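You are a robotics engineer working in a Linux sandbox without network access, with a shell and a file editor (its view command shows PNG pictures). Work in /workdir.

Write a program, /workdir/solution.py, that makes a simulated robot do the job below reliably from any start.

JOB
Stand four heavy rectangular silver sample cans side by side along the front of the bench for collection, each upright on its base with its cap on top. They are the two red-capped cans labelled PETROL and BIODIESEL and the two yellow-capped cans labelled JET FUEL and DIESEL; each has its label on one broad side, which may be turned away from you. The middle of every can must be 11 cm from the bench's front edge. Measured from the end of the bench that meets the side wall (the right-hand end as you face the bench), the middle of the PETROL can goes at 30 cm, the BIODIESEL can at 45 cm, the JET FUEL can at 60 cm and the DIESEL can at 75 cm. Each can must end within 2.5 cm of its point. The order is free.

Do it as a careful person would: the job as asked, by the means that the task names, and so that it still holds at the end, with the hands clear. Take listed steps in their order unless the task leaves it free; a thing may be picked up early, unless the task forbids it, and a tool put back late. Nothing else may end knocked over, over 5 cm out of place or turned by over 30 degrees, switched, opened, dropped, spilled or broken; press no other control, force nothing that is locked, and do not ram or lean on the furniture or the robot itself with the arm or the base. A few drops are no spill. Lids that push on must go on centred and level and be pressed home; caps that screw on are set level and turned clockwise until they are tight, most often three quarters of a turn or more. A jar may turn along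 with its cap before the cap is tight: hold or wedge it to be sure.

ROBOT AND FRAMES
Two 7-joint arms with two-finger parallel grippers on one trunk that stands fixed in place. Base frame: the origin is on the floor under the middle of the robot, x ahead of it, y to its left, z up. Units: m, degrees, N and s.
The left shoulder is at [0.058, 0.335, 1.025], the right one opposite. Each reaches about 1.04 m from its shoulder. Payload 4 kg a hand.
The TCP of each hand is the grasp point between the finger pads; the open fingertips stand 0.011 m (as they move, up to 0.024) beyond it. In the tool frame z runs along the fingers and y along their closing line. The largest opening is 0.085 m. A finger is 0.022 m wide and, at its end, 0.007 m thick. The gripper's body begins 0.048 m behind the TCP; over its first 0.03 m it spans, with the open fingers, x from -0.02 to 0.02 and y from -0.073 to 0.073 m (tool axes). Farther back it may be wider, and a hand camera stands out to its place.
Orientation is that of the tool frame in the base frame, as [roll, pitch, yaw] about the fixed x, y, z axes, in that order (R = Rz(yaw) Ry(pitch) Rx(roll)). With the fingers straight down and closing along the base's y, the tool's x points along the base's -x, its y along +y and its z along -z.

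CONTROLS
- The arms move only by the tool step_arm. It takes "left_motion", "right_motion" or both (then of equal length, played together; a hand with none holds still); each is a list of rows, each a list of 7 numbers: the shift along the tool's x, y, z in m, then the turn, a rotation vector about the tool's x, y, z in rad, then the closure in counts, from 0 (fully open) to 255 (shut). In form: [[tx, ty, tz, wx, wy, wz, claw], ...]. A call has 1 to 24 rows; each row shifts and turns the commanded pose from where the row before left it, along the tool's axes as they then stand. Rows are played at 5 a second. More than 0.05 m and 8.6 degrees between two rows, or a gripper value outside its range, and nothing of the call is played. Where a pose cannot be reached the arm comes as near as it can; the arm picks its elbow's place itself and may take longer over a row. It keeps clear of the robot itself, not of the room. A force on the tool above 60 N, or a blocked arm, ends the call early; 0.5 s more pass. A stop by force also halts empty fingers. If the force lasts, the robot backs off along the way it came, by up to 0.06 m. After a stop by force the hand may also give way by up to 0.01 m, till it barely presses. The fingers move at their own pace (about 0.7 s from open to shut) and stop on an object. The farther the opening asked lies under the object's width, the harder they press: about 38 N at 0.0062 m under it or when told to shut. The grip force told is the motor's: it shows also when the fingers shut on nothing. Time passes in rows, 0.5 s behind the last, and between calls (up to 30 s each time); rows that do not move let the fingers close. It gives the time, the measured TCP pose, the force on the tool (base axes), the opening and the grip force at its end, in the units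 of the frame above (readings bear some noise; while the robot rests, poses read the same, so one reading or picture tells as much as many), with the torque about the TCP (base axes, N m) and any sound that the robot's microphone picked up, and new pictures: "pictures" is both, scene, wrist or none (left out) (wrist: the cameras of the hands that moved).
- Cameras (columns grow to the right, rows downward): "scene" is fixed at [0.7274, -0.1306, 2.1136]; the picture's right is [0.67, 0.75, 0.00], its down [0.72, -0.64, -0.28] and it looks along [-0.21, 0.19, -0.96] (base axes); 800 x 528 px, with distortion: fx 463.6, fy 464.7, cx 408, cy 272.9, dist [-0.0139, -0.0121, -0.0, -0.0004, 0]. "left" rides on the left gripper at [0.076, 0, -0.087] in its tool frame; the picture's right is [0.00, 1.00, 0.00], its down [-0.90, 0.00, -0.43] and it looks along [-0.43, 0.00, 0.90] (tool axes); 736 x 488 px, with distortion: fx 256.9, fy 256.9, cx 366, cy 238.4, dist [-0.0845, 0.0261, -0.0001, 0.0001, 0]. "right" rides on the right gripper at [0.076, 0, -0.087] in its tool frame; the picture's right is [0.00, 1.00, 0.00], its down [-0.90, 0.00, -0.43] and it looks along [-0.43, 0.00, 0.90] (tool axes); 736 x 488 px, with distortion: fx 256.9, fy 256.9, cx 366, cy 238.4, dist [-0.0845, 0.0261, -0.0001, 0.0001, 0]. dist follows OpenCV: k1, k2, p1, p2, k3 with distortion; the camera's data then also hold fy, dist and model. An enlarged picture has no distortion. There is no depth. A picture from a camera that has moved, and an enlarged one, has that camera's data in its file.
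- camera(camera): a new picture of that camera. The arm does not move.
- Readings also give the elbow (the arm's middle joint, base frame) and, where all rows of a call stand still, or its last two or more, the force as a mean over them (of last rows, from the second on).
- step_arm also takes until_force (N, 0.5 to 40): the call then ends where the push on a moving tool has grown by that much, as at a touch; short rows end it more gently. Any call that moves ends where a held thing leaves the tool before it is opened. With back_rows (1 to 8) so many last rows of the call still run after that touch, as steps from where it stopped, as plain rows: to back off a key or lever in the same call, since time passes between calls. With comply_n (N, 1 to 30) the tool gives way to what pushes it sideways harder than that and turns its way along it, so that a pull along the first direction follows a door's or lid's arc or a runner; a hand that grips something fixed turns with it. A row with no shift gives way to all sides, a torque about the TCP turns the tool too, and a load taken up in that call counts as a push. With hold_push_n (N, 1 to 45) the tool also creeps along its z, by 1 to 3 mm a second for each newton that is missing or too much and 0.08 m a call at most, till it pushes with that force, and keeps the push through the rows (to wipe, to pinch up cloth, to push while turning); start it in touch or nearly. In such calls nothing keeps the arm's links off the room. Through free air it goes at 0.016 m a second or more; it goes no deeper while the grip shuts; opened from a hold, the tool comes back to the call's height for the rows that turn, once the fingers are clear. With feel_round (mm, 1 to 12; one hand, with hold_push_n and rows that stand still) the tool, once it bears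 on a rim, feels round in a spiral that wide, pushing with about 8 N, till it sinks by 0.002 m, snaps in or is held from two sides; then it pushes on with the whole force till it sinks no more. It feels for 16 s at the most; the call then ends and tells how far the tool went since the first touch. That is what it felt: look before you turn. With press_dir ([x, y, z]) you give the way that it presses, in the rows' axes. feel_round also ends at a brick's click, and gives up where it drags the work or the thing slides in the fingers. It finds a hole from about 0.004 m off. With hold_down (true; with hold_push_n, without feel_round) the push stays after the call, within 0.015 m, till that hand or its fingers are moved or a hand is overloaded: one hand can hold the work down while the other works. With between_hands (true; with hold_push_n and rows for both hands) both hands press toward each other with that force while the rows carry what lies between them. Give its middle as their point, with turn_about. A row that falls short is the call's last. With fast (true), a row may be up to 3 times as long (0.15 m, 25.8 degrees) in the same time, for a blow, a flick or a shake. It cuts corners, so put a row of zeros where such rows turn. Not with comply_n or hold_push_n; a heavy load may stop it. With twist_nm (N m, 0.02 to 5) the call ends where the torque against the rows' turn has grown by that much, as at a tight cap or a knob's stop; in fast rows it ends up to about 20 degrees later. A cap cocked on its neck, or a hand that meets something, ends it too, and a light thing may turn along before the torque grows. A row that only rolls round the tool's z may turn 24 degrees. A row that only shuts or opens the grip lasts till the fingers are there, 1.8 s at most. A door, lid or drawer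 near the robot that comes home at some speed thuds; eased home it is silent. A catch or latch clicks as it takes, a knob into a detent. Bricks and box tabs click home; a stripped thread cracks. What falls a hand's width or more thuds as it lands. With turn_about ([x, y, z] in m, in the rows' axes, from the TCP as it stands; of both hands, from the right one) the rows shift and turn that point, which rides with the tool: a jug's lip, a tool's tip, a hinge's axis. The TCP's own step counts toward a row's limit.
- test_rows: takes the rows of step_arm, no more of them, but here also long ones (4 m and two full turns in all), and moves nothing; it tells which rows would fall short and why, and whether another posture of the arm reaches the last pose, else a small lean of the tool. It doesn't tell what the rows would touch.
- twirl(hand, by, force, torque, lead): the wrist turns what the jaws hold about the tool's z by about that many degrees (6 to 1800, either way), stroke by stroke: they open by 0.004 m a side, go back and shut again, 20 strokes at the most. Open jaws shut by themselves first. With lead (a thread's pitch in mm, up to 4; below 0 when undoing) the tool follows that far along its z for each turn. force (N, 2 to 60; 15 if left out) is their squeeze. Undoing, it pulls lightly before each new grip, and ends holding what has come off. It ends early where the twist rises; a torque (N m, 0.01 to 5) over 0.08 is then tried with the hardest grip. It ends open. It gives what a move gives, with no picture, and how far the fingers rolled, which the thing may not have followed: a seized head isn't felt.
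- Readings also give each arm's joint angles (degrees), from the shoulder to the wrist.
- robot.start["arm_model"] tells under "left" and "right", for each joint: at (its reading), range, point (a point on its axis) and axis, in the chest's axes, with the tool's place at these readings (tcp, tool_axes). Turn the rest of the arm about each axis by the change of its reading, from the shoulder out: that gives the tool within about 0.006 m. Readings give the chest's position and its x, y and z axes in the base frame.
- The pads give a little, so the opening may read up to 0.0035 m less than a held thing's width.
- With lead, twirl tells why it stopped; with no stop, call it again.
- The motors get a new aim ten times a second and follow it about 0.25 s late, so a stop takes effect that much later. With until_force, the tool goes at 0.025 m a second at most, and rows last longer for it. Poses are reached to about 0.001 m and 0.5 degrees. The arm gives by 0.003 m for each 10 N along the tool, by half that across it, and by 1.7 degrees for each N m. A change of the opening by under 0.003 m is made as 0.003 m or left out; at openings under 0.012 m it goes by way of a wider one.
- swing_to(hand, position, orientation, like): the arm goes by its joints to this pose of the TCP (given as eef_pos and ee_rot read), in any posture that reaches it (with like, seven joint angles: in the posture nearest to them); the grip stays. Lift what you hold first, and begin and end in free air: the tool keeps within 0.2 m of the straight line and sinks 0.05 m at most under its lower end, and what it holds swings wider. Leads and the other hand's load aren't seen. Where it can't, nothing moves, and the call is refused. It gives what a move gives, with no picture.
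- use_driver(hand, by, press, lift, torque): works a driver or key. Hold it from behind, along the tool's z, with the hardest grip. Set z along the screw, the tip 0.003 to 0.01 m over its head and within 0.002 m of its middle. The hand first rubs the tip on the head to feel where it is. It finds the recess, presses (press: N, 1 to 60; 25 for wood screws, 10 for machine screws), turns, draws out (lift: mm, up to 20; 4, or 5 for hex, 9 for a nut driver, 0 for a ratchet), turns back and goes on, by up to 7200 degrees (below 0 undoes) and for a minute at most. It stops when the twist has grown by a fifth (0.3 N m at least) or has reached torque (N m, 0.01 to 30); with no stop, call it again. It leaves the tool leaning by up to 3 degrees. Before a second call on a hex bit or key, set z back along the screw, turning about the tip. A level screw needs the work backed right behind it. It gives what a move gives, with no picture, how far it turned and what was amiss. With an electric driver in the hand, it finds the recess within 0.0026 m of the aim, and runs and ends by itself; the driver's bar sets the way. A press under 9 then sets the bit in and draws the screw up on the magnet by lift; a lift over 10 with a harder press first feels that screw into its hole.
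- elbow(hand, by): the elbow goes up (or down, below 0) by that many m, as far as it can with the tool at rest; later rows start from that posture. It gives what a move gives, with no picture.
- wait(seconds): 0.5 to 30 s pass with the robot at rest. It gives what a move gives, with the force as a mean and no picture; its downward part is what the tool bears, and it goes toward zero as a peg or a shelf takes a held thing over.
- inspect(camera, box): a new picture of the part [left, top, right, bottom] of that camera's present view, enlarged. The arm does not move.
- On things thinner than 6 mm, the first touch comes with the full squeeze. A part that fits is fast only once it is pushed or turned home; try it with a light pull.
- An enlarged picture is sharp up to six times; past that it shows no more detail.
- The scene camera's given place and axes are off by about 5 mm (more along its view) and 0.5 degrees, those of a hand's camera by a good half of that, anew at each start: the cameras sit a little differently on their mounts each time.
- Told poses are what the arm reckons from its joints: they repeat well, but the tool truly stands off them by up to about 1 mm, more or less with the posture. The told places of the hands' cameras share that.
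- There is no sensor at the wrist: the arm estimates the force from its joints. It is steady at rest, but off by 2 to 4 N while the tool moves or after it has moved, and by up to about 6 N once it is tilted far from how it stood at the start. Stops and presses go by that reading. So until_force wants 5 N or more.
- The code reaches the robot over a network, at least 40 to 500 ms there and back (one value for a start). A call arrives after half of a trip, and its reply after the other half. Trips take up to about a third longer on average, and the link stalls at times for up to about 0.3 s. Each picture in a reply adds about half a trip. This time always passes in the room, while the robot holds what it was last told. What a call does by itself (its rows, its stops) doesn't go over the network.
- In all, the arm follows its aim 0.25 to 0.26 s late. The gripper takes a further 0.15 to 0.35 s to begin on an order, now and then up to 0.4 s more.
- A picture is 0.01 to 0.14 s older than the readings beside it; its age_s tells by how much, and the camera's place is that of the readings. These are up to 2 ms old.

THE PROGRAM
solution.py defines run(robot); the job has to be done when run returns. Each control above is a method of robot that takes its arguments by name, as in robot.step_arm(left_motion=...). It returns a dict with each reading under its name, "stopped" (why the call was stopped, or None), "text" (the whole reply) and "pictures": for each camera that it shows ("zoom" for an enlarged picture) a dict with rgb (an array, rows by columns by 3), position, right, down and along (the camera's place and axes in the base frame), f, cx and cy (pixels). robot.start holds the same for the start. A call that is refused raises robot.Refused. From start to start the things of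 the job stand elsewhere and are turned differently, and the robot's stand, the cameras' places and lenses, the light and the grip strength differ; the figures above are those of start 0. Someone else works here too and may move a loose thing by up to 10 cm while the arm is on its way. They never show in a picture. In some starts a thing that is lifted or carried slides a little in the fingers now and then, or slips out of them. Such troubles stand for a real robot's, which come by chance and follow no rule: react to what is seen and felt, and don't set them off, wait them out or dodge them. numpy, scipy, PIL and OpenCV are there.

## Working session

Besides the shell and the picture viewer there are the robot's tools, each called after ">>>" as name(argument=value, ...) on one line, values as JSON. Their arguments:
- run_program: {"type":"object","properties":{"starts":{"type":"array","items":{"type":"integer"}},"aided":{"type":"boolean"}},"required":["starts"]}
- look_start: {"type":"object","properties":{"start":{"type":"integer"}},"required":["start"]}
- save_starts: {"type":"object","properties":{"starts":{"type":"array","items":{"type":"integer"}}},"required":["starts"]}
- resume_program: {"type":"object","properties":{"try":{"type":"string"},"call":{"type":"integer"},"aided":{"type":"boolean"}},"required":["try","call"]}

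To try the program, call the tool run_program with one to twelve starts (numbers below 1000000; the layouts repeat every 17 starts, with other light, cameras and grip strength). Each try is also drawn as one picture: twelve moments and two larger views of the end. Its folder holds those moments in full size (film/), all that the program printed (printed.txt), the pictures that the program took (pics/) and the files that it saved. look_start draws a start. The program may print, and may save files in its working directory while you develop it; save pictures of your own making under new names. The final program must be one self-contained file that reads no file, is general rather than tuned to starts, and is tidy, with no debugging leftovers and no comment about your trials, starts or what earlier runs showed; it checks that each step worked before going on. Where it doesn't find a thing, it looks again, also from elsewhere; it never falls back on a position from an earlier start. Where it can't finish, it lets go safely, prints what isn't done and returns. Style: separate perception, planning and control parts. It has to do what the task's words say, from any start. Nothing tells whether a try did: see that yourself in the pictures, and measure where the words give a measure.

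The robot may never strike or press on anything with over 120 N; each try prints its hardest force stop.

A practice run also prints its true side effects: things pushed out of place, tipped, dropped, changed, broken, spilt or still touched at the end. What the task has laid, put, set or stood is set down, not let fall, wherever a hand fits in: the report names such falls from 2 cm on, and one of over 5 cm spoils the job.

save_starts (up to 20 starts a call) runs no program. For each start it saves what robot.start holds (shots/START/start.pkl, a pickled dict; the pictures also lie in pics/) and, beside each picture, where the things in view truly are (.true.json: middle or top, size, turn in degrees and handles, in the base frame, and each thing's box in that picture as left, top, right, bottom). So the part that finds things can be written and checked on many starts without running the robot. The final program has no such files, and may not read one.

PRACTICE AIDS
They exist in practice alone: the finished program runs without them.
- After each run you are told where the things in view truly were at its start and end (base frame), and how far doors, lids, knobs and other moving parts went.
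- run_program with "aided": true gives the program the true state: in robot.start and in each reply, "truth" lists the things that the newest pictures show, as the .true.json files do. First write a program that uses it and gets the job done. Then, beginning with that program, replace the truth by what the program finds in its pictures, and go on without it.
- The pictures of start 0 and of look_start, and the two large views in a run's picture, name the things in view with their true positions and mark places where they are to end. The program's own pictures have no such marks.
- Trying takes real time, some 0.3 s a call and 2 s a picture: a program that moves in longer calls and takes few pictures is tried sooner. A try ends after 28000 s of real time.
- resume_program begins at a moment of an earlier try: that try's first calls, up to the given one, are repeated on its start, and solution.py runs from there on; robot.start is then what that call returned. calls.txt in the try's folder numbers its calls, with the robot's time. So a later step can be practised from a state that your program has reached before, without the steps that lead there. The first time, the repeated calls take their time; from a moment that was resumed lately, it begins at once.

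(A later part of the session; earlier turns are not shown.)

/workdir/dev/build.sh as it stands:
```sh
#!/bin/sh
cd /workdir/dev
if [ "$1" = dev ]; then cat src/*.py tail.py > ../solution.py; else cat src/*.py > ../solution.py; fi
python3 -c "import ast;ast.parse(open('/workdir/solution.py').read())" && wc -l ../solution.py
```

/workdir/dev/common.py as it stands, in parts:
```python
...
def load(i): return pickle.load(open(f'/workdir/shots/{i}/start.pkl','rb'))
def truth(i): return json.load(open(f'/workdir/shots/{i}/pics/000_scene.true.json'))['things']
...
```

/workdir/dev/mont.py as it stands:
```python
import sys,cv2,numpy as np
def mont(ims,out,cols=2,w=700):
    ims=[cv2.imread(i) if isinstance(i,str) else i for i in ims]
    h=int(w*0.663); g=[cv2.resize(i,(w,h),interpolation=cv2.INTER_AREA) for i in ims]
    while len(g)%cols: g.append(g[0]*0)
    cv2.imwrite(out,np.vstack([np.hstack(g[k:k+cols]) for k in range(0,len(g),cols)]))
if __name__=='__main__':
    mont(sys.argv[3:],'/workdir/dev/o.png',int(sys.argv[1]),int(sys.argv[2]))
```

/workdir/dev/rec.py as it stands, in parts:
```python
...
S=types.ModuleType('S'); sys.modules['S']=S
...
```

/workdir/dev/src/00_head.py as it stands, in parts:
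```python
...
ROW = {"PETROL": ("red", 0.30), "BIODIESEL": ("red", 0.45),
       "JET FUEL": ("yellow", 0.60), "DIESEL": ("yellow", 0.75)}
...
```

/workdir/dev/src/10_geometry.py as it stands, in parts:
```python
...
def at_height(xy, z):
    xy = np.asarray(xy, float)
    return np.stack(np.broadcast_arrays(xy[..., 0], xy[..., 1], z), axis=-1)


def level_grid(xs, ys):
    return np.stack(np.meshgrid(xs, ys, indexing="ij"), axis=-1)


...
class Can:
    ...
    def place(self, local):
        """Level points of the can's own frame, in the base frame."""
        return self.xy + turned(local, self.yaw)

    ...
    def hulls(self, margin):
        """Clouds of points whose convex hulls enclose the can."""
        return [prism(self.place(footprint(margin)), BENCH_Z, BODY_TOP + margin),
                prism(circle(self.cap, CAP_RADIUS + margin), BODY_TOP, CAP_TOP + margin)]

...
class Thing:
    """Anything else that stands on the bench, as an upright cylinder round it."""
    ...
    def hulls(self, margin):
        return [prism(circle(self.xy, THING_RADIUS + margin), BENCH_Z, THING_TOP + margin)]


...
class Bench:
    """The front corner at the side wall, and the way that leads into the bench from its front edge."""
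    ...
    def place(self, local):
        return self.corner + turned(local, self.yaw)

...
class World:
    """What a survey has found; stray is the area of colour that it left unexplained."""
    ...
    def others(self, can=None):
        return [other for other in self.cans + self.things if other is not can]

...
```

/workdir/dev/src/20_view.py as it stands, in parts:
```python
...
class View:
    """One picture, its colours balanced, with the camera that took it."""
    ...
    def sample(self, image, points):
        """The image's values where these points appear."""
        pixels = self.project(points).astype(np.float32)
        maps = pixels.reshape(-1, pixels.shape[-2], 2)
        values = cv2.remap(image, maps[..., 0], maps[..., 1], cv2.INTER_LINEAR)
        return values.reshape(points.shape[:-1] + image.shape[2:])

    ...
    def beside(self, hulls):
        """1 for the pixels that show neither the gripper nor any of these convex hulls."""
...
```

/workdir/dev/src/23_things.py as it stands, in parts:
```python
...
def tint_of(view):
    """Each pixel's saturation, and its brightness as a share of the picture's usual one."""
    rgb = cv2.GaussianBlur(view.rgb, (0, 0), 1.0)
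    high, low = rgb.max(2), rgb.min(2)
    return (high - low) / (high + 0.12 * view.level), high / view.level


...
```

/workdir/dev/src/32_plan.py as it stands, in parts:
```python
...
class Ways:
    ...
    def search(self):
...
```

```bash
cd /workdir; awk '{printf "%s %s %s | ", $1,$2,$4} NR%8==0 {print ""}' runs/019_start118/calls.txt; echo; grep -v STRAY runs/021_start118/log.txt | cut -c1-190 | sed -n 14,75p
```

```text
1 1.2 step_arm | 2 9.5 swing_to | 3 10.7 step_arm | 4 19.0 swing_to | 5 21.1 step_arm | 6 24.2 step_arm | 7 27.7 step_arm | 8 31.8 step_arm | 
9 43.5 step_arm | 10 43.5 inspect | 11 45.3 step_arm | 12 45.4 inspect | 13 47.9 step_arm | 14 49.8 swing_to | 15 51.4 swing_to | 16 71.8 step_arm | 
17 75.0 step_arm | 18 80.0 step_arm | 19 81.8 wait | 20 83.6 step_arm | 21 85.0 step_arm | 22 86.1 wait | 23 93.4 step_arm | 24 94.5 wait | 
25 95.6 wait | 26 96.9 step_arm | 27 99.3 step_arm | 28 104.6 step_arm | 29 106.5 wait | 30 108.4 step_arm | 31 109.7 step_arm | 32 110.8 wait | 
33 111.9 wait | 34 113.4 step_arm | 35 115.0 step_arm | 36 120.3 step_arm | 37 122.3 wait | 38 124.1 step_arm | 39 125.5 step_arm | 40 126.6 wait | 
41 131.1 step_arm | 42 132.3 wait | 43 133.3 wait | 44 135.2 step_arm | 45 136.5 step_arm | 46 139.1 step_arm | 47 140.8 step_arm | 48 142.2 swing_to | 
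49 144.3 step_arm | 50 147.6 step_arm | 51 151.0 step_arm | 52 153.1 step_arm | 53 161.7 swing_to | 54 163.3 swing_to | 55 174.3 step_arm | 56 176.5 step_arm | 
57 182.2 step_arm | 58 184.2 wait | 59 185.9 step_arm | 60 188.0 step_arm | 61 189.1 wait | 62 190.1 wait | 63 192.5 step_arm | 64 194.1 step_arm | 
65 197.7 step_arm | 66 199.8 step_arm | 67 202.8 step_arm | 68 206.3 step_arm | 69 208.3 step_arm | 70 219.1 swing_to | 71 220.7 swing_to | 72 231.1 step_arm | 
73 234.1 step_arm | 74 239.8 step_arm | 75 241.8 wait | 76 244.0 step_arm | 77 246.1 step_arm | 78 247.2 wait | 79 256.7 step_arm | 80 257.9 wait | 
81 258.9 wait | 82 260.6 step_arm | 83 261.9 step_arm | 84 263.9 step_arm | 85 268.6 step_arm | 86 270.7 swing_to | 87 272.9 step_arm | 88 275.9 step_arm | 
89 279.4 step_arm | 90 282.1 step_arm | 91 291.2 swing_to | 92 292.8 swing_to | 93 303.0 step_arm | 94 305.1 step_arm | 95 311.5 step_arm | 96 313.1 wait | 
97 315.4 step_arm | 98 317.0 step_arm | 99 318.0 wait | 100 320.2 step_arm | 101 321.8 step_arm | 102 326.2 step_arm | 103 328.3 step_arm | 104 331.4 step_arm | 
105 334.8 step_arm | 106 336.9 step_arm | 107 346.9 swing_to | 108 348.6 swing_to | 109 357.4 step_arm | 110 359.6 step_arm | 111 365.4 step_arm | 112 367.2 wait | 
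113 369.7 step_arm | 114 371.0 step_arm | 115 372.1 wait | 116 383.2 step_arm | 117 384.3 wait | 118 392.9 step_arm | 119 394.0 wait | 120 395.0 wait | 
121 396.9 step_arm | 122 398.6 step_arm | 123 401.4 step_arm | 124 405.7 step_arm | 125 409.4 swing_to | 126 411.5 step_arm | 127 414.6 step_arm | 128 418.0 step_arm | 
129 420.0 step_arm | 130 427.3 swing_to | 131 429.7 swing_to | 132 434.5 step_arm | 133 437.1 step_arm | 134 442.7 step_arm | 135 444.5 wait | 136 446.6 step_arm | 
137 448.7 step_arm | 138 449.8 wait | 139 458.2 step_arm | 140 459.4 wait | 141 462.3 step_arm | 142 463.9 step_arm | 143 471.0 step_arm | 144 472.7 wait | 
145 474.5 step_arm | 146 475.8 step_arm | 147 476.9 wait | 148 479.2 step_arm | 149 480.4 wait | 150 481.5 wait | 151 483.3 step_arm | 152 484.7 step_arm | 
153 486.7 step_arm | 154 488.8 step_arm | 155 490.4 swing_to | 156 492.0 step_arm | 157 494.4 step_arm | 158 497.3 step_arm | 159 499.2 step_arm | 160 506.2 swing_to | 
161 507.9 swing_to | 
LOOK True bench [ 0.4475 -0.599 ] -0.25 stray 0.0
    PETROL red [ 0.7333 -0.1695] -175 miss 0.218
    BIODIESEL red [0.8791 0.0798] -92 miss 0.393
    JET FUEL yellow [0.739  0.0645] -120 miss 0.190
    DIESEL yellow [0.7591 0.2453] -70 miss 0.220
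    things [array([0.8694, 0.5188]), array([0.8772, 0.2526]), array([ 0.874, -0.14 ])]
  14 43.0 swing_to l rows0 [0.3998, 0.3308, 1.3703] [179.9, -44.8, 0.0] F[-0.2, 0.9, 0.1] w0.0853/0.1 q[0, -20, 0, 77, 0, 78, 1] []  
  15 44.7 swing_to r rows0 [0.4, -0.3298, 1.3697] [-180.0, -45.1, -0.1] F[0.7, 0.9, -0.1] w0.0853/0.1 q[0, -20, 0, 78, 0, 77, 0] []  
MOVE PETROL right body az5>5 t30 len0.22 tight0.040 gain1.12 end [ 0.5588 -0.2995 -3.0573]
  16 50.6 step_arm r rows7 [0.598, -0.196, 1.3307] [-179.9, -42.2, 4.9] F[0.2, 1.8, -0.3] w0.0853/0.0 q[7, 9, -16, 59, 14, 72, -16] ['scene', 'right']  
      truth [([0.759, 0.245, 1.092], -70, 0), ([0.734, -0.17, 1.092], -175, 0), ([0.74, 0.064, 1.092], -120, 0), ([0.88, 0.079, 1.092], -92, 0)]
  17 53.2 step_arm r rows4 [0.6779, -0.1731, 1.2277] [180.0, -29.6, 5.0] F[0.5, 0.4, -0.2] w0.0853/0.0 q[10, 27, -15, 46, 15, 79, -16] ['scene', 'right']  
      truth [([0.759, 0.245, 1.092], -70, 0), ([0.734, -0.17, 1.092], -175, 0), ([0.74, 0.064, 1.092], -120, 0), ([0.88, 0.079, 1.092], -92, 0)]
  ok approach [ 0.7333 -0.1695] -175.2
  ok look_closely [ 0.7342 -0.1698] -174.9
  18 58.0 step_arm r rows6 [0.7227, -0.1711, 1.1515] [179.7, -30.0, 5.1] F[-0.3, 0.2, 0.8] w0.0853/0.0 q[10, 32, -14, 52, 16, 68, -17] ['scene', 'right']  
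      truth [([0.759, 0.245, 1.092], -70, 0), ([0.734, -0.17, 1.092], -175, 0), ([0.74, 0.064, 1.092], -120, 0), ([0.88, 0.079, 1.092], -92, 0)]
  ok reach_down [ 0.7342 -0.1698] -174.9
  19 59.5 wait r rows0 [0.7225, -0.1711, 1.152] [179.8, -30.1, 5.1] F[-0.3, 0.2, 0.8] w0.0853/0.1 q[10, 32, -14, 52, 16, 68, -17] []  
  20 61.3 step_arm r rows1 [0.7225, -0.1709, 1.152] [179.8, -30.1, 5.1] F[-0.8, 0.2, 0.5] w0.0701/44.0 q[9, 32, -14, 52, 16, 68, -17] []  
  21 63.4 step_arm r rows4 [0.7223, -0.1712, 1.1714] [179.8, -30.4, 5.1] F[0.3, 2.0, 2.9] w0.0701/44.0 q[10, 32, -14, 49, 16, 71, -16] []  
  22 64.5 wait r rows0 [0.7222, -0.1712, 1.1714] [179.8, -30.4, 5.0] F[0.3, 1.9, 4.4] w0.0701/44.2 q[10, 32, -14, 49, 16, 71, -16] []  
!! pick_up Slip('the can did not come up')
  23 65.5 wait r rows0 [0.7222, -0.1711, 1.1713] [179.8, -30.4, 5.1] F[0.2, 0.3, 3.7] w0.0701/43.9 q[10, 32, -14, 49, 16, 71, -16] []  
  24 67.5 step_arm r rows1 [0.7221, -0.1711, 1.1711] [179.8, -30.3, 5.0] F[-0.5, 0.2, 0.8] w0.0853/0.2 q[10, 32, -14, 49, 16, 71, -16] []  
  25 69.8 step_arm r rows5 [0.6912, -0.1741, 1.2245] [179.8, -30.3, 5.0] F[0.3, 1.7, 1.5] w0.0853/0.0 q[11, 29, -14, 44, 15, 79, -15] ['scene', 'right']  
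      truth [([0.759, 0.245, 1.092], -70, 0), ([0.732, -0.17, 1.092], -175, 0), ([0.74, 0.064, 1.092], -120, 0), ([0.88, 0.079, 1.092], -92, 0)]
  ok look_closely [ 0.7322 -0.1701] -174.8
  26 75.0 step_arm r rows6 [0.7192, -0.1711, 1.1526] [-179.9, -29.8, 5.3] F[0.6, 0.5, 1.0] w0.0853/0.0 q[9, 31, -14, 53, 15, 68, -16] ['scene', 'right']  
      truth [([0.759, 0.245, 1.092], -70, 0), ([0.732, -0.17, 1.092], -175, 0), ([0.74, 0.064, 1.092], -120, 0), ([0.88, 0.079, 1.092], -92, 0)]
  ok reach_down [ 0.7322 -0.1701] -174.8
  27 76.4 wait r rows0 [0.7191, -0.171, 1.1531] [-179.9, -29.9, 5.3] F[0.6, 0.4, 1.0] w0.0853/0.1 q[9, 31, -14, 53, 15, 68, -16] []  
  28 78.5 step_arm r rows1 [0.7191, -0.1711, 1.1534] [180.0, -29.9, 5.3] F[-0.6, 0.4, 0.2] w0.0701/43.3 q[10, 31, -14, 53, 15, 68, -16] []  
  29 80.6 step_arm r rows4 [0.7194, -0.1703, 1.17] [180.0, -29.6, 5.3] F[-0.3, 0.4, -10.6] w0.0701/43.4 q[10, 32, -13, 48, 15, 72, -15] []  
  30 81.7 wait r rows0 [0.7194, -0.1704, 1.1698] [180.0, -29.6, 5.3] F[-0.2, 0.3, -10.6] w0.0701/43.1 q[10, 32, -13, 48, 15, 72, -15] []  
  ok pick_up [ 0.7322 -0.1701] -174.8
  31 87.8 step_arm r rows14 [0.628, -0.2598, 1.1675] [-179.9, -30.5, 4.7] F[-0.8, -0.4, 0.8] w0.0707/0.1 q[-3, 15, -15, 76, 7, 60, -7] ['scene'] stopped in row 10 (right hand): the force on 
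      truth [([0.759, 0.245, 1.092], -70, 0), ([0.641, -0.259, 1.092], -175, 0), ([0.74, 0.064, 1.092], -120, 0), ([0.88, 0.079, 1.092], -92, 0)]
  32 88.9 wait r rows0 [0.6278, -0.26, 1.1675] [-180.0, -30.5, 4.8] F[-1.2, -0.6, 3.1] w0.0701/43.8 q[-3, 15, -15, 76, 7, 60, -7] []  
!! carry Slip('the can no longer hangs free in the fingers')
  33 89.9 wait r rows0 [0.6277, -0.26, 1.1675] [-179.9, -30.5, 4.8] F[-0.5, 0.5, 3.4] w0.0701/43.3 q[-3, 15, -15, 76, 7, 60, -7] []  
  34 91.8 step_arm r rows1 [0.628, -0.2598, 1.1665] [-179.7, -30.1, 4.7] F[-0.4, 0.5, 0.9] w0.0853/0.0 q[-3, 15, -15, 75, 7, 60, -7] []  
  35 93.4 step_arm r rows5 [0.592, -0.2626, 1.2269] [-179.7, -30.1, 4.7] F[0.9, 1.3, -0.8] w0.0853/0.0 q[-4, 10, -15, 70, 6, 70, -6] ['scene', 'right']  
      truth [([0.759, 0.245, 1.092], -70, 0), ([0.641, -0.259, 1.092], -175, 0), ([0.74, 0.064, 1.092], -120, 0), ([0.88, 0.079, 1.092], -92, 0)]
  ok look_closely [ 0.6415 -0.2589] -175.1
  36 98.1 step_arm r rows6 [0.6303, -0.2603, 1.1525] [179.7, -29.9, 5.0] F[-0.1, 0.4, 0.9] w0.0853/0.1 q[-2, 15, -14, 77, 8, 58, -8] ['scene', 'right']  
      truth [([0.759, 0.245, 1.092], -70, 0), ([0.641, -0.259, 1.092], -175, 0), ([0.74, 0.064, 1.092], -120, 0), ([0.88, 0.079, 1.092], -92, 0)]
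  ok reach_down [ 0.6415 -0.2589] -175.1
  37 99.6 wait r rows0 [0.6303, -0.2602, 1.153] [179.7, -30.0, 5.0] F[-0.1, 0.4, 0.9] w0.0853/0.1 q[-2, 15, -14, 77, 8, 58, -8] []  
  38 101.2 step_arm r rows1 [0.6302, -0.26, 1.153] [179.8, -30.0, 5.0] F[-0.4, -0.8, 2.5] w0.0701/43.9 q[-2, 15, -14, 77, 8, 58, -8] []  
  39 102.6 step_arm r rows4 [0.6302, -0.2599, 1.1695] [179.8, -29.7, 5.0] F[-1.5, -0.2, -10.4] w0.0701/43.5 q[-2, 15, -14, 74, 7, 62, -7] []  
  40 103.7 wait r rows0 [0.6304, -0.2601, 1.1694] [179.8, -29.7, 5.0] F[-1.5, -0.3, -9.7] w0.0701/43.5 q[-2, 15, -14, 74, 7, 62, -7] []  
  ok pick_up [ 0.6415 -0.2589] -175.1
  41 107.9 step_arm r rows5 [0.5469, -0.3008, 1.1661] [-179.9, -30.2, 4.8] F[0.3, 2.1, -9.2] w0.0701/43.2 q[-10, 3, -13, 89, 0, 58, 2] ['scene']  
      truth [([0.759, 0.245, 1.092], -70, 0), ([0.558, -0.3, 1.106], -175, 0), ([0.74, 0.064, 1.092], -120, 0), ([0.88, 0.079, 1.092], -92, 0)]
  42 109.1 wait r rows0 [0.5465, -0.3007, 1.1657] [-179.9, -30.2, 4.8] F[0.0, 2.2, -8.3] w0.0701/43.8 q[-10, 3, -13, 89, 0, 58, 2] []  
  ok carry [ 0.5589 -0.2998] -175.1
  43 110.1 wait r rows0 [0.5466, -0.3007, 1.1657] [-179.9, -30.2, 4.8] F[0.0, 2.1, -8.3] w0.0701/43.5 q[-10, 3, -13, 89, 0, 58, 2] []  
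  44 112.0 step_arm r rows6 [0.5462, -0.3008, 1.1532] [-179.9, -30.1, 4.8] F[-1.2, 1.1, -8.3] w0.0701/43.6 q[-10, 3, -13, 92, 0, 56, 2] [] stopped in row 6 (right hand): the force on the too
  45 113.2 step_arm r rows1 [0.5467, -0.3005, 1.1534] [180.0, -30.4, 4.8] F[0.2, 1.7, 0.0] w0.0853/0.1 q[-9, 3, -13, 92, 0, 55, 2] []  
  46 115.0 step_arm r rows6 [0.5033, -0.3044, 1.2283] [180.0, -30.4, 4.8] F[0.7, 0.7, 0.0] w0.0853/0.0 q[-10, -3, -12, 84, -2, 69, 4] []  
  47 116.7 step_arm r rows6 [0.4004, -0.3303, 1.3699] [-179.8, -45.0, 0.0] F[0.7, 0.5, 0.0] w0.0853/0.0 q[-12, -20, -4, 77, -7, 78, 6] []  
```

View /workdir/runs/019_start118/film.png

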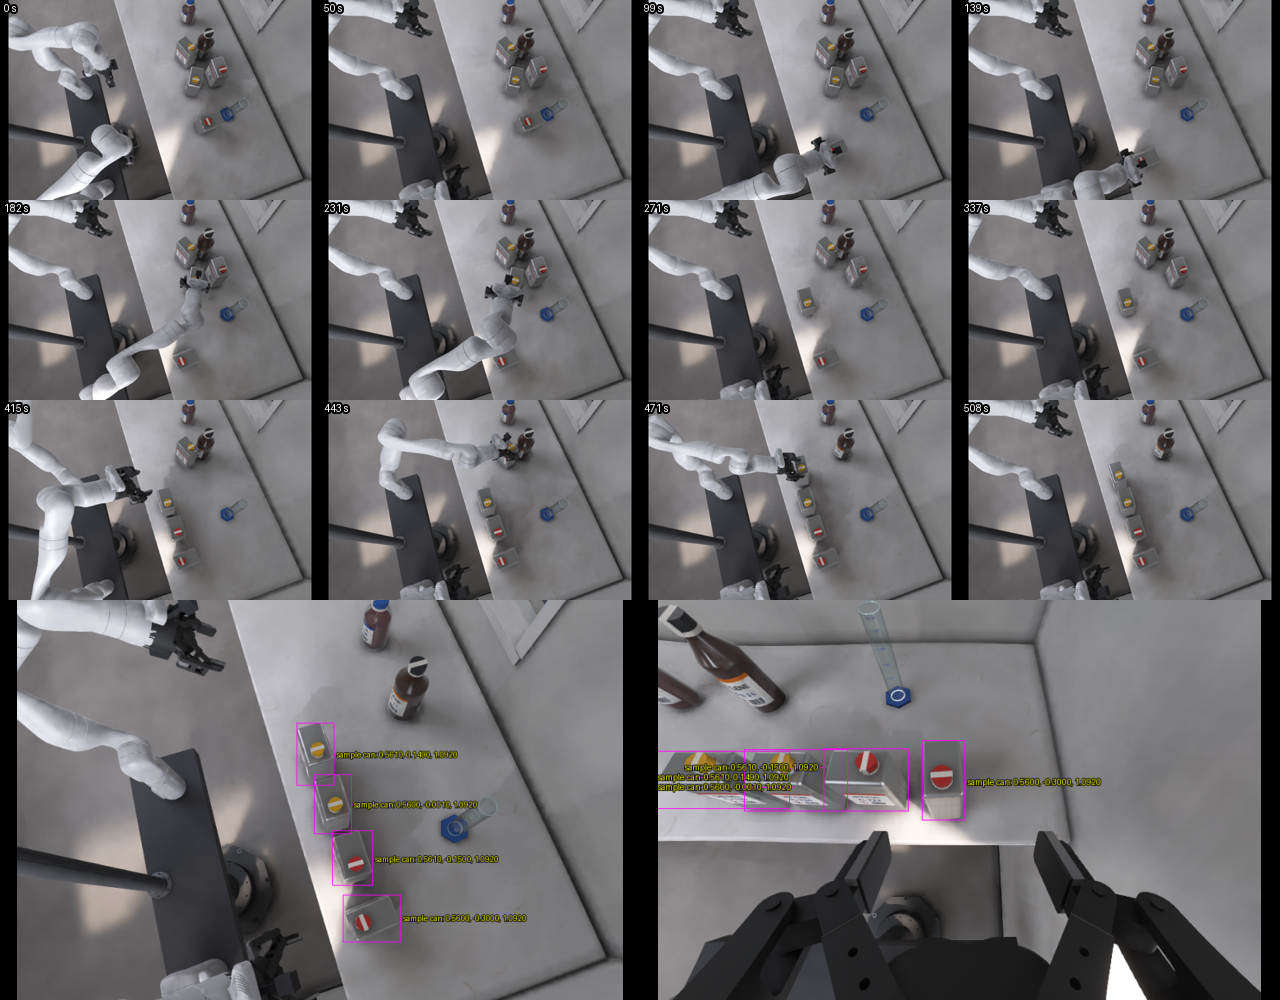

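```bash
cd /workdir; cat > solution.py <<'EOF'
def run(robot):
    s = robot.start
    print({k: s[k] for k in s if k.startswith(("right_", "left_eef", "stopped"))})
    print(s.get("text", "")[:900])
EOF
```

```text
(no output)
```

>>> resume_program(try="019_start118", call=63, aided=true)

```text
start 118: the program ran to its end; ended at 192 s after 0 calls; force stops 0; side effects: none; picture: runs/023_start118/film.png
truly, at the start (base frame, m): sample can middle [0.759, 0.245, 1.092], turned -70.0 degrees; sample can middle [0.734, -0.17, 1.092], turned -175.0 degrees; sample can middle [0.74, 0.064, 1.092], turned -120.0 degrees; sample can middle [0.88, 0.079, 1.092], turned -92.0 degrees
truly, at the end (base frame, m): sample can middle [0.759, 0.245, 1.092], turned -70.0 degrees; sample can middle [0.56, -0.3, 1.092], turned -176.0 degrees; sample can middle [0.738, 0.061, 1.092], turned -122.0 degrees; sample can middle [0.88, 0.079, 1.092], turned -92.0 degrees; solvent bottle middle [0.873, 0.255, 1.11], turned -90.0 degrees; measuring cylinder middle [0.877, -0.149, 1.12], turned -82.0 degrees
{'stopped': None, 'left_eef_pos': [0.4004, 0.3296, 1.37], 'right_eef_pos': [0.7327, 0.0528, 1.1794], 'right_ee_rot': [180.0, -49.9, 59.9], 'right_contact_force': [-0.2, 1.4, 1.6], 'right_mean force': [0.09, 1.06, 0.44], 'right_ft_torque': [-0.5, 0.04, -0.31], 'right_grip_width': 0.0853, 'right_grip_force': 0.1, 'right_joint angles': [17.4, 39.7, -0.8, 44.9, -35.8, 59.5, 50.5], 'right_elbow': [0.3179, -0.255, 1.349]}
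clock: 192.5
left_eef_pos: [0.4004, 0.3296, 1.37]
left_ee_rot: [179.9, -45.0, 0.0]
left_contact_force: [0.0, 2.0, -0.2]
left_mean force: [-0.02, 1.96, -0.29]
left_ft_torque: [-0.42, 0.16, -0.1]
left_grip_width: 0.0853
left_grip_force: 0.0
left_joint angles: [-1.5, -20.0, -0.3, 77.6, -1.0, 77.4, 1.0]
left_elbow: [-0.0841, 0.3321, 1.4199]
right_eef_pos: [0.7327, 0.0528, 1.1794]
right_ee_rot: [180.0, -49.9, 59.9]
right_contact_force: [-0.2, 1.4, 1.6]
right_mean force: [0.09, 1.06, 0.44]
right_ft_torque: [-0.5, 0.04, -0.31]
right_grip_width: 0.0853
right_grip_force: 0.1
right_joint angles: [17.4, 39.7, -0.8, 44.9, -35.8, 59.5, 50.5]
right_elbow: [0.3179, -0.255, 1.349]
right joints allow a turn about the tool's z of: [230.0, -140.0]
chest position: [-0.0001, 0.0, 1.0248]
chest axes: [[1.0, 0.0, 0.0], [0.0, 1.0, 0.0], [0.0, 0.0, 1.0]]
```

>>> resume_program(try="019_start118", call=64, aided=true)

```text
start 118: the program ran to its end; ended at 194 s after 0 calls; force stops 0; side effects: none; picture: runs/024_start118/film.png
truly, at the start (base frame, m): sample can middle [0.759, 0.245, 1.092], turned -70.0 degrees; sample can middle [0.734, -0.17, 1.092], turned -175.0 degrees; sample can middle [0.74, 0.064, 1.092], turned -120.0 degrees; sample can middle [0.88, 0.079, 1.092], turned -92.0 degrees
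truly, at the end (base frame, m): sample can middle [0.759, 0.245, 1.092], turned -70.0 degrees; sample can middle [0.56, -0.3, 1.092], turned -176.0 degrees; sample can middle [0.738, 0.061, 1.092], turned -122.0 degrees; sample can middle [0.88, 0.079, 1.092], turned -92.0 degrees; measuring cylinder middle [0.877, -0.149, 1.12], turned -82.0 degrees; solvent bottle middle [0.873, 0.255, 1.11], turned -90.0 degrees
{'stopped': None, 'left_eef_pos': [0.4006, 0.3296, 1.3699], 'right_eef_pos': [0.7115, 0.0166, 1.2205], 'right_ee_rot': [179.9, -50.0, 59.9], 'right_contact_force': [0.3, 0.3, 0.5], 'right_ft_torque': [0.01, 0.18, -0.2], 'right_grip_width': 0.0853, 'right_grip_force': 0.0, 'right_joint angles': [14.2, 34.9, -1.4, 46.1, -35.9, 64.0, 50.5], 'right_elbow': [0.2939, -0.2759, 1.37]}
clock: 194.1
left_eef_pos: [0.4006, 0.3296, 1.3699]
left_ee_rot: [179.9, -45.0, 0.0]
left_contact_force: [0.0, 2.0, -0.4]
left_ft_torque: [-0.42, 0.14, -0.1]
left_grip_width: 0.0853
left_grip_force: 0.1
left_joint angles: [-1.5, -20.0, -0.3, 77.6, -1.0, 77.4, 1.0]
left_elbow: [-0.0839, 0.332, 1.42]
right_eef_pos: [0.7115, 0.0166, 1.2205]
right_ee_rot: [179.9, -50.0, 59.9]
right_contact_force: [0.3, 0.3, 0.5]
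right_ft_torque: [0.01, 0.18, -0.2]
right_grip_width: 0.0853
right_grip_force: 0.0
right_joint angles: [14.2, 34.9, -1.4, 46.1, -35.9, 64.0, 50.5]
right_elbow: [0.2939, -0.2759, 1.37]
right joints allow a turn about the tool's z of: [230.0, -130.0]
chest position: [-0.0001, 0.0, 1.0248]
chest axes: [[1.0, 0.0, 0.0], [0.0, 1.0, 0.0], [0.0, 0.0, 1.0]]
```

>>> resume_program(try="019_start118", call=101, aided=true)

```text
start 118: the program ran to its end; ended at 321 s after 0 calls; force stops 0; side effects: none; picture: runs/025_start118/film.png
truly, at the start (base frame, m): sample can middle [0.759, 0.245, 1.092], turned -70.0 degrees; sample can middle [0.734, -0.17, 1.092], turned -175.0 degrees; sample can middle [0.74, 0.064, 1.092], turned -120.0 degrees; sample can middle [0.88, 0.079, 1.092], turned -92.0 degrees
truly, at the end (base frame, m): sample can middle [0.759, 0.245, 1.092], turned -70.0 degrees; sample can middle [0.56, -0.3, 1.092], turned -176.0 degrees; sample can middle [0.56, -0.001, 1.092], turned -91.0 degrees; sample can middle [0.881, 0.075, 1.092], turned -91.0 degrees; solvent bottle middle [0.873, 0.255, 1.11], turned -90.0 degrees; measuring cylinder middle [0.877, -0.149, 1.12], turned -82.0 degrees
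{'stopped': None, 'left_eef_pos': [0.8271, 0.0532, 1.2505], 'right_eef_pos': [0.4, -0.3297, 1.3702], 'right_ee_rot': [-179.9, -45.1, -0.2], 'right_contact_force': [1.1, 0.5, 0.6], 'right_ft_torque': [-0.22, 0.21, -0.2], 'right_grip_width': 0.0853, 'right_grip_force': 0.0, 'right_joint angles': [-0.1, -20.1, 0.2, 77.6, -0.1, 77.4, 0.1], 'right_elbow': [-0.0841, -0.3349, 1.42]}
clock: 320.9
left_eef_pos: [0.8271, 0.0532, 1.2505]
left_ee_rot: [-179.9, -64.9, -1.6]
left_contact_force: [0.9, 1.9, -1.2]
left_ft_torque: [-0.32, 0.12, -0.1]
left_grip_width: 0.0853
left_grip_force: 0.1
left_joint angles: [20.3, 36.6, -19.8, 51.9, 59.5, 43.5, -54.7]
left_elbow: [0.2961, 0.249, 1.364]
right_eef_pos: [0.4, -0.3297, 1.3702]
right_ee_rot: [-179.9, -45.1, -0.2]
right_contact_force: [1.1, 0.5, 0.6]
right_ft_torque: [-0.22, 0.21, -0.2]
right_grip_width: 0.0853
right_grip_force: 0.0
right_joint angles: [-0.1, -20.1, 0.2, 77.6, -0.1, 77.4, 0.1]
right_elbow: [-0.0841, -0.3349, 1.42]
left joints allow a turn about the tool's z of: [230.0, -170.0]
chest position: [0.0, 0.0, 1.0248]
chest axes: [[1.0, 0.0, -0.0001], [0.0, 1.0, 0.0], [0.0001, 0.0, 1.0]]
```

```bash
cd /workdir/dev; ./build.sh
```

```text
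1379 ../solution.py
```

>>> save_starts(starts=[1020,1021,1022,1023,1024,1025,1026,1027,1028,1029,1030,1031,1032,1033,1034,1035,1036,1037,1038,1039])

```text
shots/1020: start.pkl, pics/000_scene.true.json, pics/000_right.true.json, pics/000_left.true.json
shots/1021: start.pkl, pics/000_scene.true.json, pics/000_right.true.json, pics/000_left.true.json
shots/1022: start.pkl, pics/000_scene.true.json, pics/000_right.true.json, pics/000_left.true.json
shots/1023: start.pkl, pics/000_scene.true.json, pics/000_right.true.json, pics/000_left.true.json
shots/1024: start.pkl, pics/000_scene.true.json, pics/000_right.true.json, pics/000_left.true.json
shots/1025: start.pkl, pics/000_scene.true.json, pics/000_right.true.json, pics/000_left.true.json
shots/1026: start.pkl, pics/000_scene.true.json, pics/000_right.true.json, pics/000_left.true.json
shots/1027: start.pkl, pics/000_scene.true.json, pics/000_right.true.json, pics/000_left.true.json
shots/1028: start.pkl, pics/000_scene.true.json, pics/000_right.true.json, pics/000_left.true.json
shots/1029: start.pkl, pics/000_scene.true.json, pics/000_right.true.json, pics/000_left.true.json
shots/1030: start.pkl, pics/000_scene.true.json, pics/000_right.true.json, pics/000_left.true.json
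shots/1031: start.pkl, pics/000_scene.true.json, pics/000_right.true.json, pics/000_left.true.json
shots/1032: start.pkl, pics/000_scene.true.json, pics/000_right.true.json, pics/000_left.true.json
shots/1033: start.pkl, pics/000_scene.true.json, pics/000_right.true.json, pics/000_left.true.json
shots/1034: start.pkl, pics/000_scene.true.json, pics/000_right.true.json, pics/000_left.true.json
shots/1035: start.pkl, pics/000_scene.true.json, pics/000_right.true.json, pics/000_left.true.json
shots/1036: start.pkl, pics/000_scene.true.json, pics/000_right.true.json, pics/000_left.true.json
shots/1037: start.pkl, pics/000_scene.true.json, pics/000_right.true.json, pics/000_left.true.json
shots/1038: start.pkl, pics/000_scene.true.json, pics/000_right.true.json, pics/000_left.true.json
shots/1039: start.pkl, pics/000_scene.true.json, pics/000_right.true.json, pics/000_left.true.json
```

>>> save_starts(starts=[1040,1041,1042,1043,1044,1045,1046,1047,1048,1049,1050,1051,1052,1053,1054,1055,1056,1057,1058,1059])

```text
shots/1040: start.pkl, pics/000_scene.true.json, pics/000_right.true.json, pics/000_left.true.json
shots/1041: start.pkl, pics/000_scene.true.json, pics/000_right.true.json, pics/000_left.true.json
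shots/1042: start.pkl, pics/000_scene.true.json, pics/000_right.true.json, pics/000_left.true.json
shots/1043: start.pkl, pics/000_scene.true.json, pics/000_right.true.json, pics/000_left.true.json
shots/1044: start.pkl, pics/000_scene.true.json, pics/000_right.true.json, pics/000_left.true.json
shots/1045: start.pkl, pics/000_scene.true.json, pics/000_right.true.json, pics/000_left.true.json
shots/1046: start.pkl, pics/000_scene.true.json, pics/000_right.true.json, pics/000_left.true.json
shots/1047: start.pkl, pics/000_scene.true.json, pics/000_right.true.json, pics/000_left.true.json
shots/1048: start.pkl, pics/000_scene.true.json, pics/000_right.true.json, pics/000_left.true.json
shots/1049: start.pkl, pics/000_scene.true.json, pics/000_right.true.json, pics/000_left.true.json
shots/1050: start.pkl, pics/000_scene.true.json, pics/000_right.true.json, pics/000_left.true.json
shots/1051: start.pkl, pics/000_scene.true.json, pics/000_right.true.json, pics/000_left.true.json
shots/1052: start.pkl, pics/000_scene.true.json, pics/000_right.true.json, pics/000_left.true.json
shots/1053: start.pkl, pics/000_scene.true.json, pics/000_right.true.json, pics/000_left.true.json
shots/1054: start.pkl, pics/000_scene.true.json, pics/000_right.true.json, pics/000_left.true.json
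shots/1055: start.pkl, pics/000_scene.true.json, pics/000_right.true.json, pics/000_left.true.json
shots/1056: start.pkl, pics/000_scene.true.json, pics/000_right.true.json, pics/000_left.true.json
shots/1057: start.pkl, pics/000_scene.true.json, pics/000_right.true.json, pics/000_left.true.json
shots/1058: start.pkl, pics/000_scene.true.json, pics/000_right.true.json, pics/000_left.true.json
shots/1059: start.pkl, pics/000_scene.true.json, pics/000_right.true.json, pics/000_left.true.json
```

>>> save_starts(starts=[1060,1061,1062,1063,1064,1065,1066,1067,1068,1069,1070,1071,1072,1073,1074,1075,1076,1077,1078,1079])

```text
shots/1060: start.pkl, pics/000_scene.true.json, pics/000_right.true.json, pics/000_left.true.json
shots/1061: start.pkl, pics/000_scene.true.json, pics/000_right.true.json, pics/000_left.true.json
shots/1062: start.pkl, pics/000_scene.true.json, pics/000_right.true.json, pics/000_left.true.json
shots/1063: start.pkl, pics/000_scene.true.json, pics/000_right.true.json, pics/000_left.true.json
shots/1064: start.pkl, pics/000_scene.true.json, pics/000_right.true.json, pics/000_left.true.json
shots/1065: start.pkl, pics/000_scene.true.json, pics/000_right.true.json, pics/000_left.true.json
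shots/1066: start.pkl, pics/000_scene.true.json, pics/000_right.true.json, pics/000_left.true.json
shots/1067: start.pkl, pics/000_scene.true.json, pics/000_right.true.json, pics/000_left.true.json
shots/1068: start.pkl, pics/000_scene.true.json, pics/000_right.true.json, pics/000_left.true.json
shots/1069: start.pkl, pics/000_scene.true.json, pics/000_right.true.json, pics/000_left.true.json
shots/1070: start.pkl, pics/000_scene.true.json, pics/000_right.true.json, pics/000_left.true.json
shots/1071: start.pkl, pics/000_scene.true.json, pics/000_right.true.json, pics/000_left.true.json
shots/1072: start.pkl, pics/000_scene.true.json, pics/000_right.true.json, pics/000_left.true.json
shots/1073: start.pkl, pics/000_scene.true.json, pics/000_right.true.json, pics/000_left.true.json
shots/1074: start.pkl, pics/000_scene.true.json, pics/000_right.true.json, pics/000_left.true.json
shots/1075: start.pkl, pics/000_scene.true.json, pics/000_right.true.json, pics/000_left.true.json
shots/1076: start.pkl, pics/000_scene.true.json, pics/000_right.true.json, pics/000_left.true.json
shots/1077: start.pkl, pics/000_scene.true.json, pics/000_right.true.json, pics/000_left.true.json
shots/1078: start.pkl, pics/000_scene.true.json, pics/000_right.true.json, pics/000_left.true.json
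shots/1079: start.pkl, pics/000_scene.true.json, pics/000_right.true.json, pics/000_left.true.json
```

>>> save_starts(starts=[1080,1081,1082,1083,1084,1085,1086,1087,1088,1089,1090,1091,1092,1093,1094,1095,1096,1097,1098,835])

```text
shots/1080: start.pkl, pics/000_scene.true.json, pics/000_right.true.json, pics/000_left.true.json
shots/1081: start.pkl, pics/000_scene.true.json, pics/000_right.true.json, pics/000_left.true.json
shots/1082: start.pkl, pics/000_scene.true.json, pics/000_right.true.json, pics/000_left.true.json
shots/1083: start.pkl, pics/000_scene.true.json, pics/000_right.true.json, pics/000_left.true.json
shots/1084: start.pkl, pics/000_scene.true.json, pics/000_right.true.json, pics/000_left.true.json
shots/1085: start.pkl, pics/000_scene.true.json, pics/000_right.true.json, pics/000_left.true.json
shots/1086: start.pkl, pics/000_scene.true.json, pics/000_right.true.json, pics/000_left.true.json
shots/1087: start.pkl, pics/000_scene.true.json, pics/000_right.true.json, pics/000_left.true.json
shots/1088: start.pkl, pics/000_scene.true.json, pics/000_right.true.json, pics/000_left.true.json
shots/1089: start.pkl, pics/000_scene.true.json, pics/000_right.true.json, pics/000_left.true.json
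shots/1090: start.pkl, pics/000_scene.true.json, pics/000_right.true.json, pics/000_left.true.json
shots/1091: start.pkl, pics/000_scene.true.json, pics/000_right.true.json, pics/000_left.true.json
shots/1092: start.pkl, pics/000_scene.true.json, pics/000_right.true.json, pics/000_left.true.json
shots/1093: start.pkl, pics/000_scene.true.json, pics/000_right.true.json, pics/000_left.true.json
shots/1094: start.pkl, pics/000_scene.true.json, pics/000_right.true.json, pics/000_left.true.json
shots/1095: start.pkl, pics/000_scene.true.json, pics/000_right.true.json, pics/000_left.true.json
shots/1096: start.pkl, pics/000_scene.true.json, pics/000_right.true.json, pics/000_left.true.json
shots/1097: start.pkl, pics/000_scene.true.json, pics/000_right.true.json, pics/000_left.true.json
shots/1098: start.pkl, pics/000_scene.true.json, pics/000_right.true.json, pics/000_left.true.json
shots/835: start.pkl, pics/000_scene.true.json, pics/000_right.true.json, pics/000_left.true.json
```

```bash
cd /workdir/dev; python3 - <<'EOF'
import json,glob
for n in (835,1000,1004,1013):
    for f in sorted(glob.glob(f'/workdir/shots/{n}/pics/*.true.json')):
        print(n,f[-20:],[(t['name'],[round(x,2) for x in t['centre']]) for t in json.load(open(f))['things'] if 'can' not in t['name']])
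EOF
grep -h "things" ../runs/014_start*/log.txt | sort -u | head -0; for r in ../runs/01[45]_start*; do echo -n "$(( ${r##*start} % 17 )) "; grep -m1 things $r/log.txt; done | sort -n -u
```

```text
835 s/000_left.true.json []
835 /000_right.true.json []
835 /000_scene.true.json []
1000 s/000_left.true.json []
1000 /000_right.true.json []
1000 /000_scene.true.json []
1004 s/000_left.true.json []
1004 /000_right.true.json []
1004 /000_scene.true.json []
1013 s/000_left.true.json [('measuring cylinder', [0.72, -0.27, 1.12])]
1013 /000_right.true.json [('measuring cylinder', [0.72, -0.27, 1.12])]
1013 /000_scene.true.json [('measuring cylinder', [0.72, -0.27, 1.12])]
0     things [array([0.8588, 0.3588]), array([0.8704, 0.6255]), array([ 0.8759, -0.2716])]
1     things [array([0.9095, 0.3034]), array([0.9193, 0.5691]), array([ 0.8223, -0.22  ])]
2     things [array([0.8513, 0.2597]), array([ 0.8747, -0.3809]), array([0.8695, 0.5253])]
3     things [array([0.8599, 0.2586]), array([ 0.8772, -0.2313]), array([0.8681, 0.5214])]
4     things [array([0.8486, 0.2598]), array([ 0.7001, -0.2674]), array([0.862 , 0.5133])]
5     things [array([0.8608, 0.355 ]), array([ 0.8699, -0.2293]), array([0.8639, 0.6178])]
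6     things [array([0.8687, 0.2543]), array([0.8644, 0.5197]), array([ 0.8789, -0.2864])]
7     things [array([0.8608, 0.2585]), array([0.8642, 0.5143]), array([ 0.7523, -0.269 ])]
8     things [array([ 0.6963, -0.1701]), array([0.8514, 0.3579]), array([0.8643, 0.6188])]
9     things [array([ 0.8711, -0.1827]), array([0.8738, 0.5234]), array([0.8428, 0.265 ])]
10     things [array([ 0.7227, -0.2647]), array([0.8534, 0.2643]), array([0.8709, 0.5229])]
11     things [array([ 0.9208, -0.2308]), array([0.9211, 0.5217]), array([0.9044, 0.2468])]
12     things [array([0.8694, 0.2594]), array([ 0.705 , -0.2692]), array([0.8748, 0.5212])]
13     things [array([0.8624, 0.3568]), array([0.8702, 0.6229]), array([ 0.8182, -0.1585])]
14     things [array([0.9166, 0.26  ]), array([0.9178, 0.5214]), array([ 0.8803, -0.2691])]
15     things [array([0.8733, 0.2085]), array([ 0.8677, -0.1865]), array([0.8706, 0.4661])]
16     things [array([0.8707, 0.5236]), array([0.8748, 0.2565]), array([ 0.8735, -0.1415])]
```

```bash
cd /workdir/dev; cat > light.py <<'EOF'
from rec import *
import os
from mont import mont
NAMES=['DIESEL','PETROL','JET FUEL','BIODIESEL']
CORNER={**{k:(.45,-.6) for k in range(17)},**{k:(.45,-.5) for k in (0,5,8,13)},1:(.5,-.55),11:(.5,-.6),14:(.5,-.6),15:(.45,-.65)}
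THINGS={}
for r in glob.glob('/workdir/runs/01[45]_start*'):
    THINGS[int(r.split('start')[1])%17]=eval(re.search(r'things (.*)',open(r+'/log.txt').read()).group(1),{'array':np.array})
def world(n):
    return S.World(S.Bench(np.array(CORNER[n%17]),0.),[S.Can(S.ROW[m][0],np.array(t['centre'][:2]),np.radians(t['yaw']),m) for t,m in zip(truth(n%17),NAMES)],[S.Thing(t) for t in THINGS[n%17]])
if __name__=='__main__':
    rows=[]
    for n in sorted(map(int,os.listdir('/workdir/shots'))):
        st=load(n); w=world(n); res=[]
        for cam,p in st['pictures'].items():
            v=S.View(p,cam!='scene')
            b=v.beside([h for k in w.others() for h in k.hulls(0.03)])
            pts=S.at_height(w.bench.place(S.level_grid(np.arange(.02,.58,.004),np.arange(.03,1.3,.004))),1.0)
            ok=v.sample(b,pts)>.99; sat=np.sort(v.sample(S.tint_of(v)[0],pts)[ok])
            res.append(sat[-60] if len(sat)>200 else 0)
        rows.append((max(res),n,dict(zip(st['pictures'],np.round(res,2).tolist()))))
    rows.sort(reverse=True)
    for r in rows[:22]: print(r[1],r[1]%17,r[2])
    print(len(rows),np.percentile([r[0] for r in rows],[25,50,75,90]).round(2),[ (i,r) for i,r in enumerate(rows) if r[1]==835])
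    mont(['/workdir/shots/%d/pics/000_%s.png'%(n,max(d,key=d.get)) for _,n,d in rows[:9]],'o.png',3,500)
EOF
python3 light.py
```

```text
1064 10 {'scene': 0.10999999940395355, 'right': 0.07000000029802322, 'left': 0.17000000178813934}
1082 11 {'scene': 0.17000000178813934, 'right': 0.07000000029802322, 'left': 0.10999999940395355}
1010 7 {'scene': 0.15000000596046448, 'right': 0.07000000029802322, 'left': 0.07999999821186066}
1034 14 {'scene': 0.14000000059604645, 'right': 0.09000000357627869, 'left': 0.07999999821186066}
835 2 {'scene': 0.12999999523162842, 'right': 0.11999999731779099, 'left': 0.12999999523162842}
5 5 {'scene': 0.12999999523162842, 'right': 0.10999999940395355, 'left': 0.10000000149011612}
1032 12 {'scene': 0.12999999523162842, 'right': 0.05999999865889549, 'left': 0.07999999821186066}
1070 16 {'scene': 0.05000000074505806, 'right': 0.10999999940395355, 'left': 0.05000000074505806}
1042 5 {'scene': 0.10000000149011612, 'right': 0.07999999821186066, 'left': 0.09000000357627869}
11 11 {'scene': 0.10000000149011612, 'right': 0.05999999865889549, 'left': 0.05999999865889549}
1036 16 {'scene': 0.07000000029802322, 'right': 0.09000000357627869, 'left': 0.07000000029802322}
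1041 4 {'scene': 0.09000000357627869, 'right': 0.05000000074505806, 'left': 0.05999999865889549}
1025 5 {'scene': 0.09000000357627869, 'right': 0.09000000357627869, 'left': 0.09000000357627869}
1018 15 {'scene': 0.09000000357627869, 'right': 0.05000000074505806, 'left': 0.05999999865889549}
1067 13 {'scene': 0.09000000357627869, 'right': 0.05999999865889549, 'left': 0.07000000029802322}
1021 1 {'scene': 0.07999999821186066, 'right': 0.05999999865889549, 'left': 0.05000000074505806}
1058 4 {'scene': 0.05000000074505806, 'right': 0.07999999821186066, 'left': 0.019999999552965164}
4 4 {'scene': 0.07999999821186066, 'right': 0.05000000074505806, 'left': 0.05000000074505806}
1046 9 {'scene': 0.07999999821186066, 'right': 0.05999999865889549, 'left': 0.03999999910593033}
1059 5 {'scene': 0.07999999821186066, 'right': 0.07000000029802322, 'left': 0.07000000029802322}
1006 3 {'scene': 0.03999999910593033, 'right': 0.07999999821186066, 'left': 0.029999999329447746}
1035 15 {'scene': 0.03999999910593033, 'right': 0.07000000029802322, 'left': 0.029999999329447746}
117 [0.04 0.04 0.05 0.09] [(4, (np.float32(0.13495469), 835, {'scene': 0.12999999523162842, 'right': 0.11999999731779099, 'left': 0.12999999523162842}))]
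```

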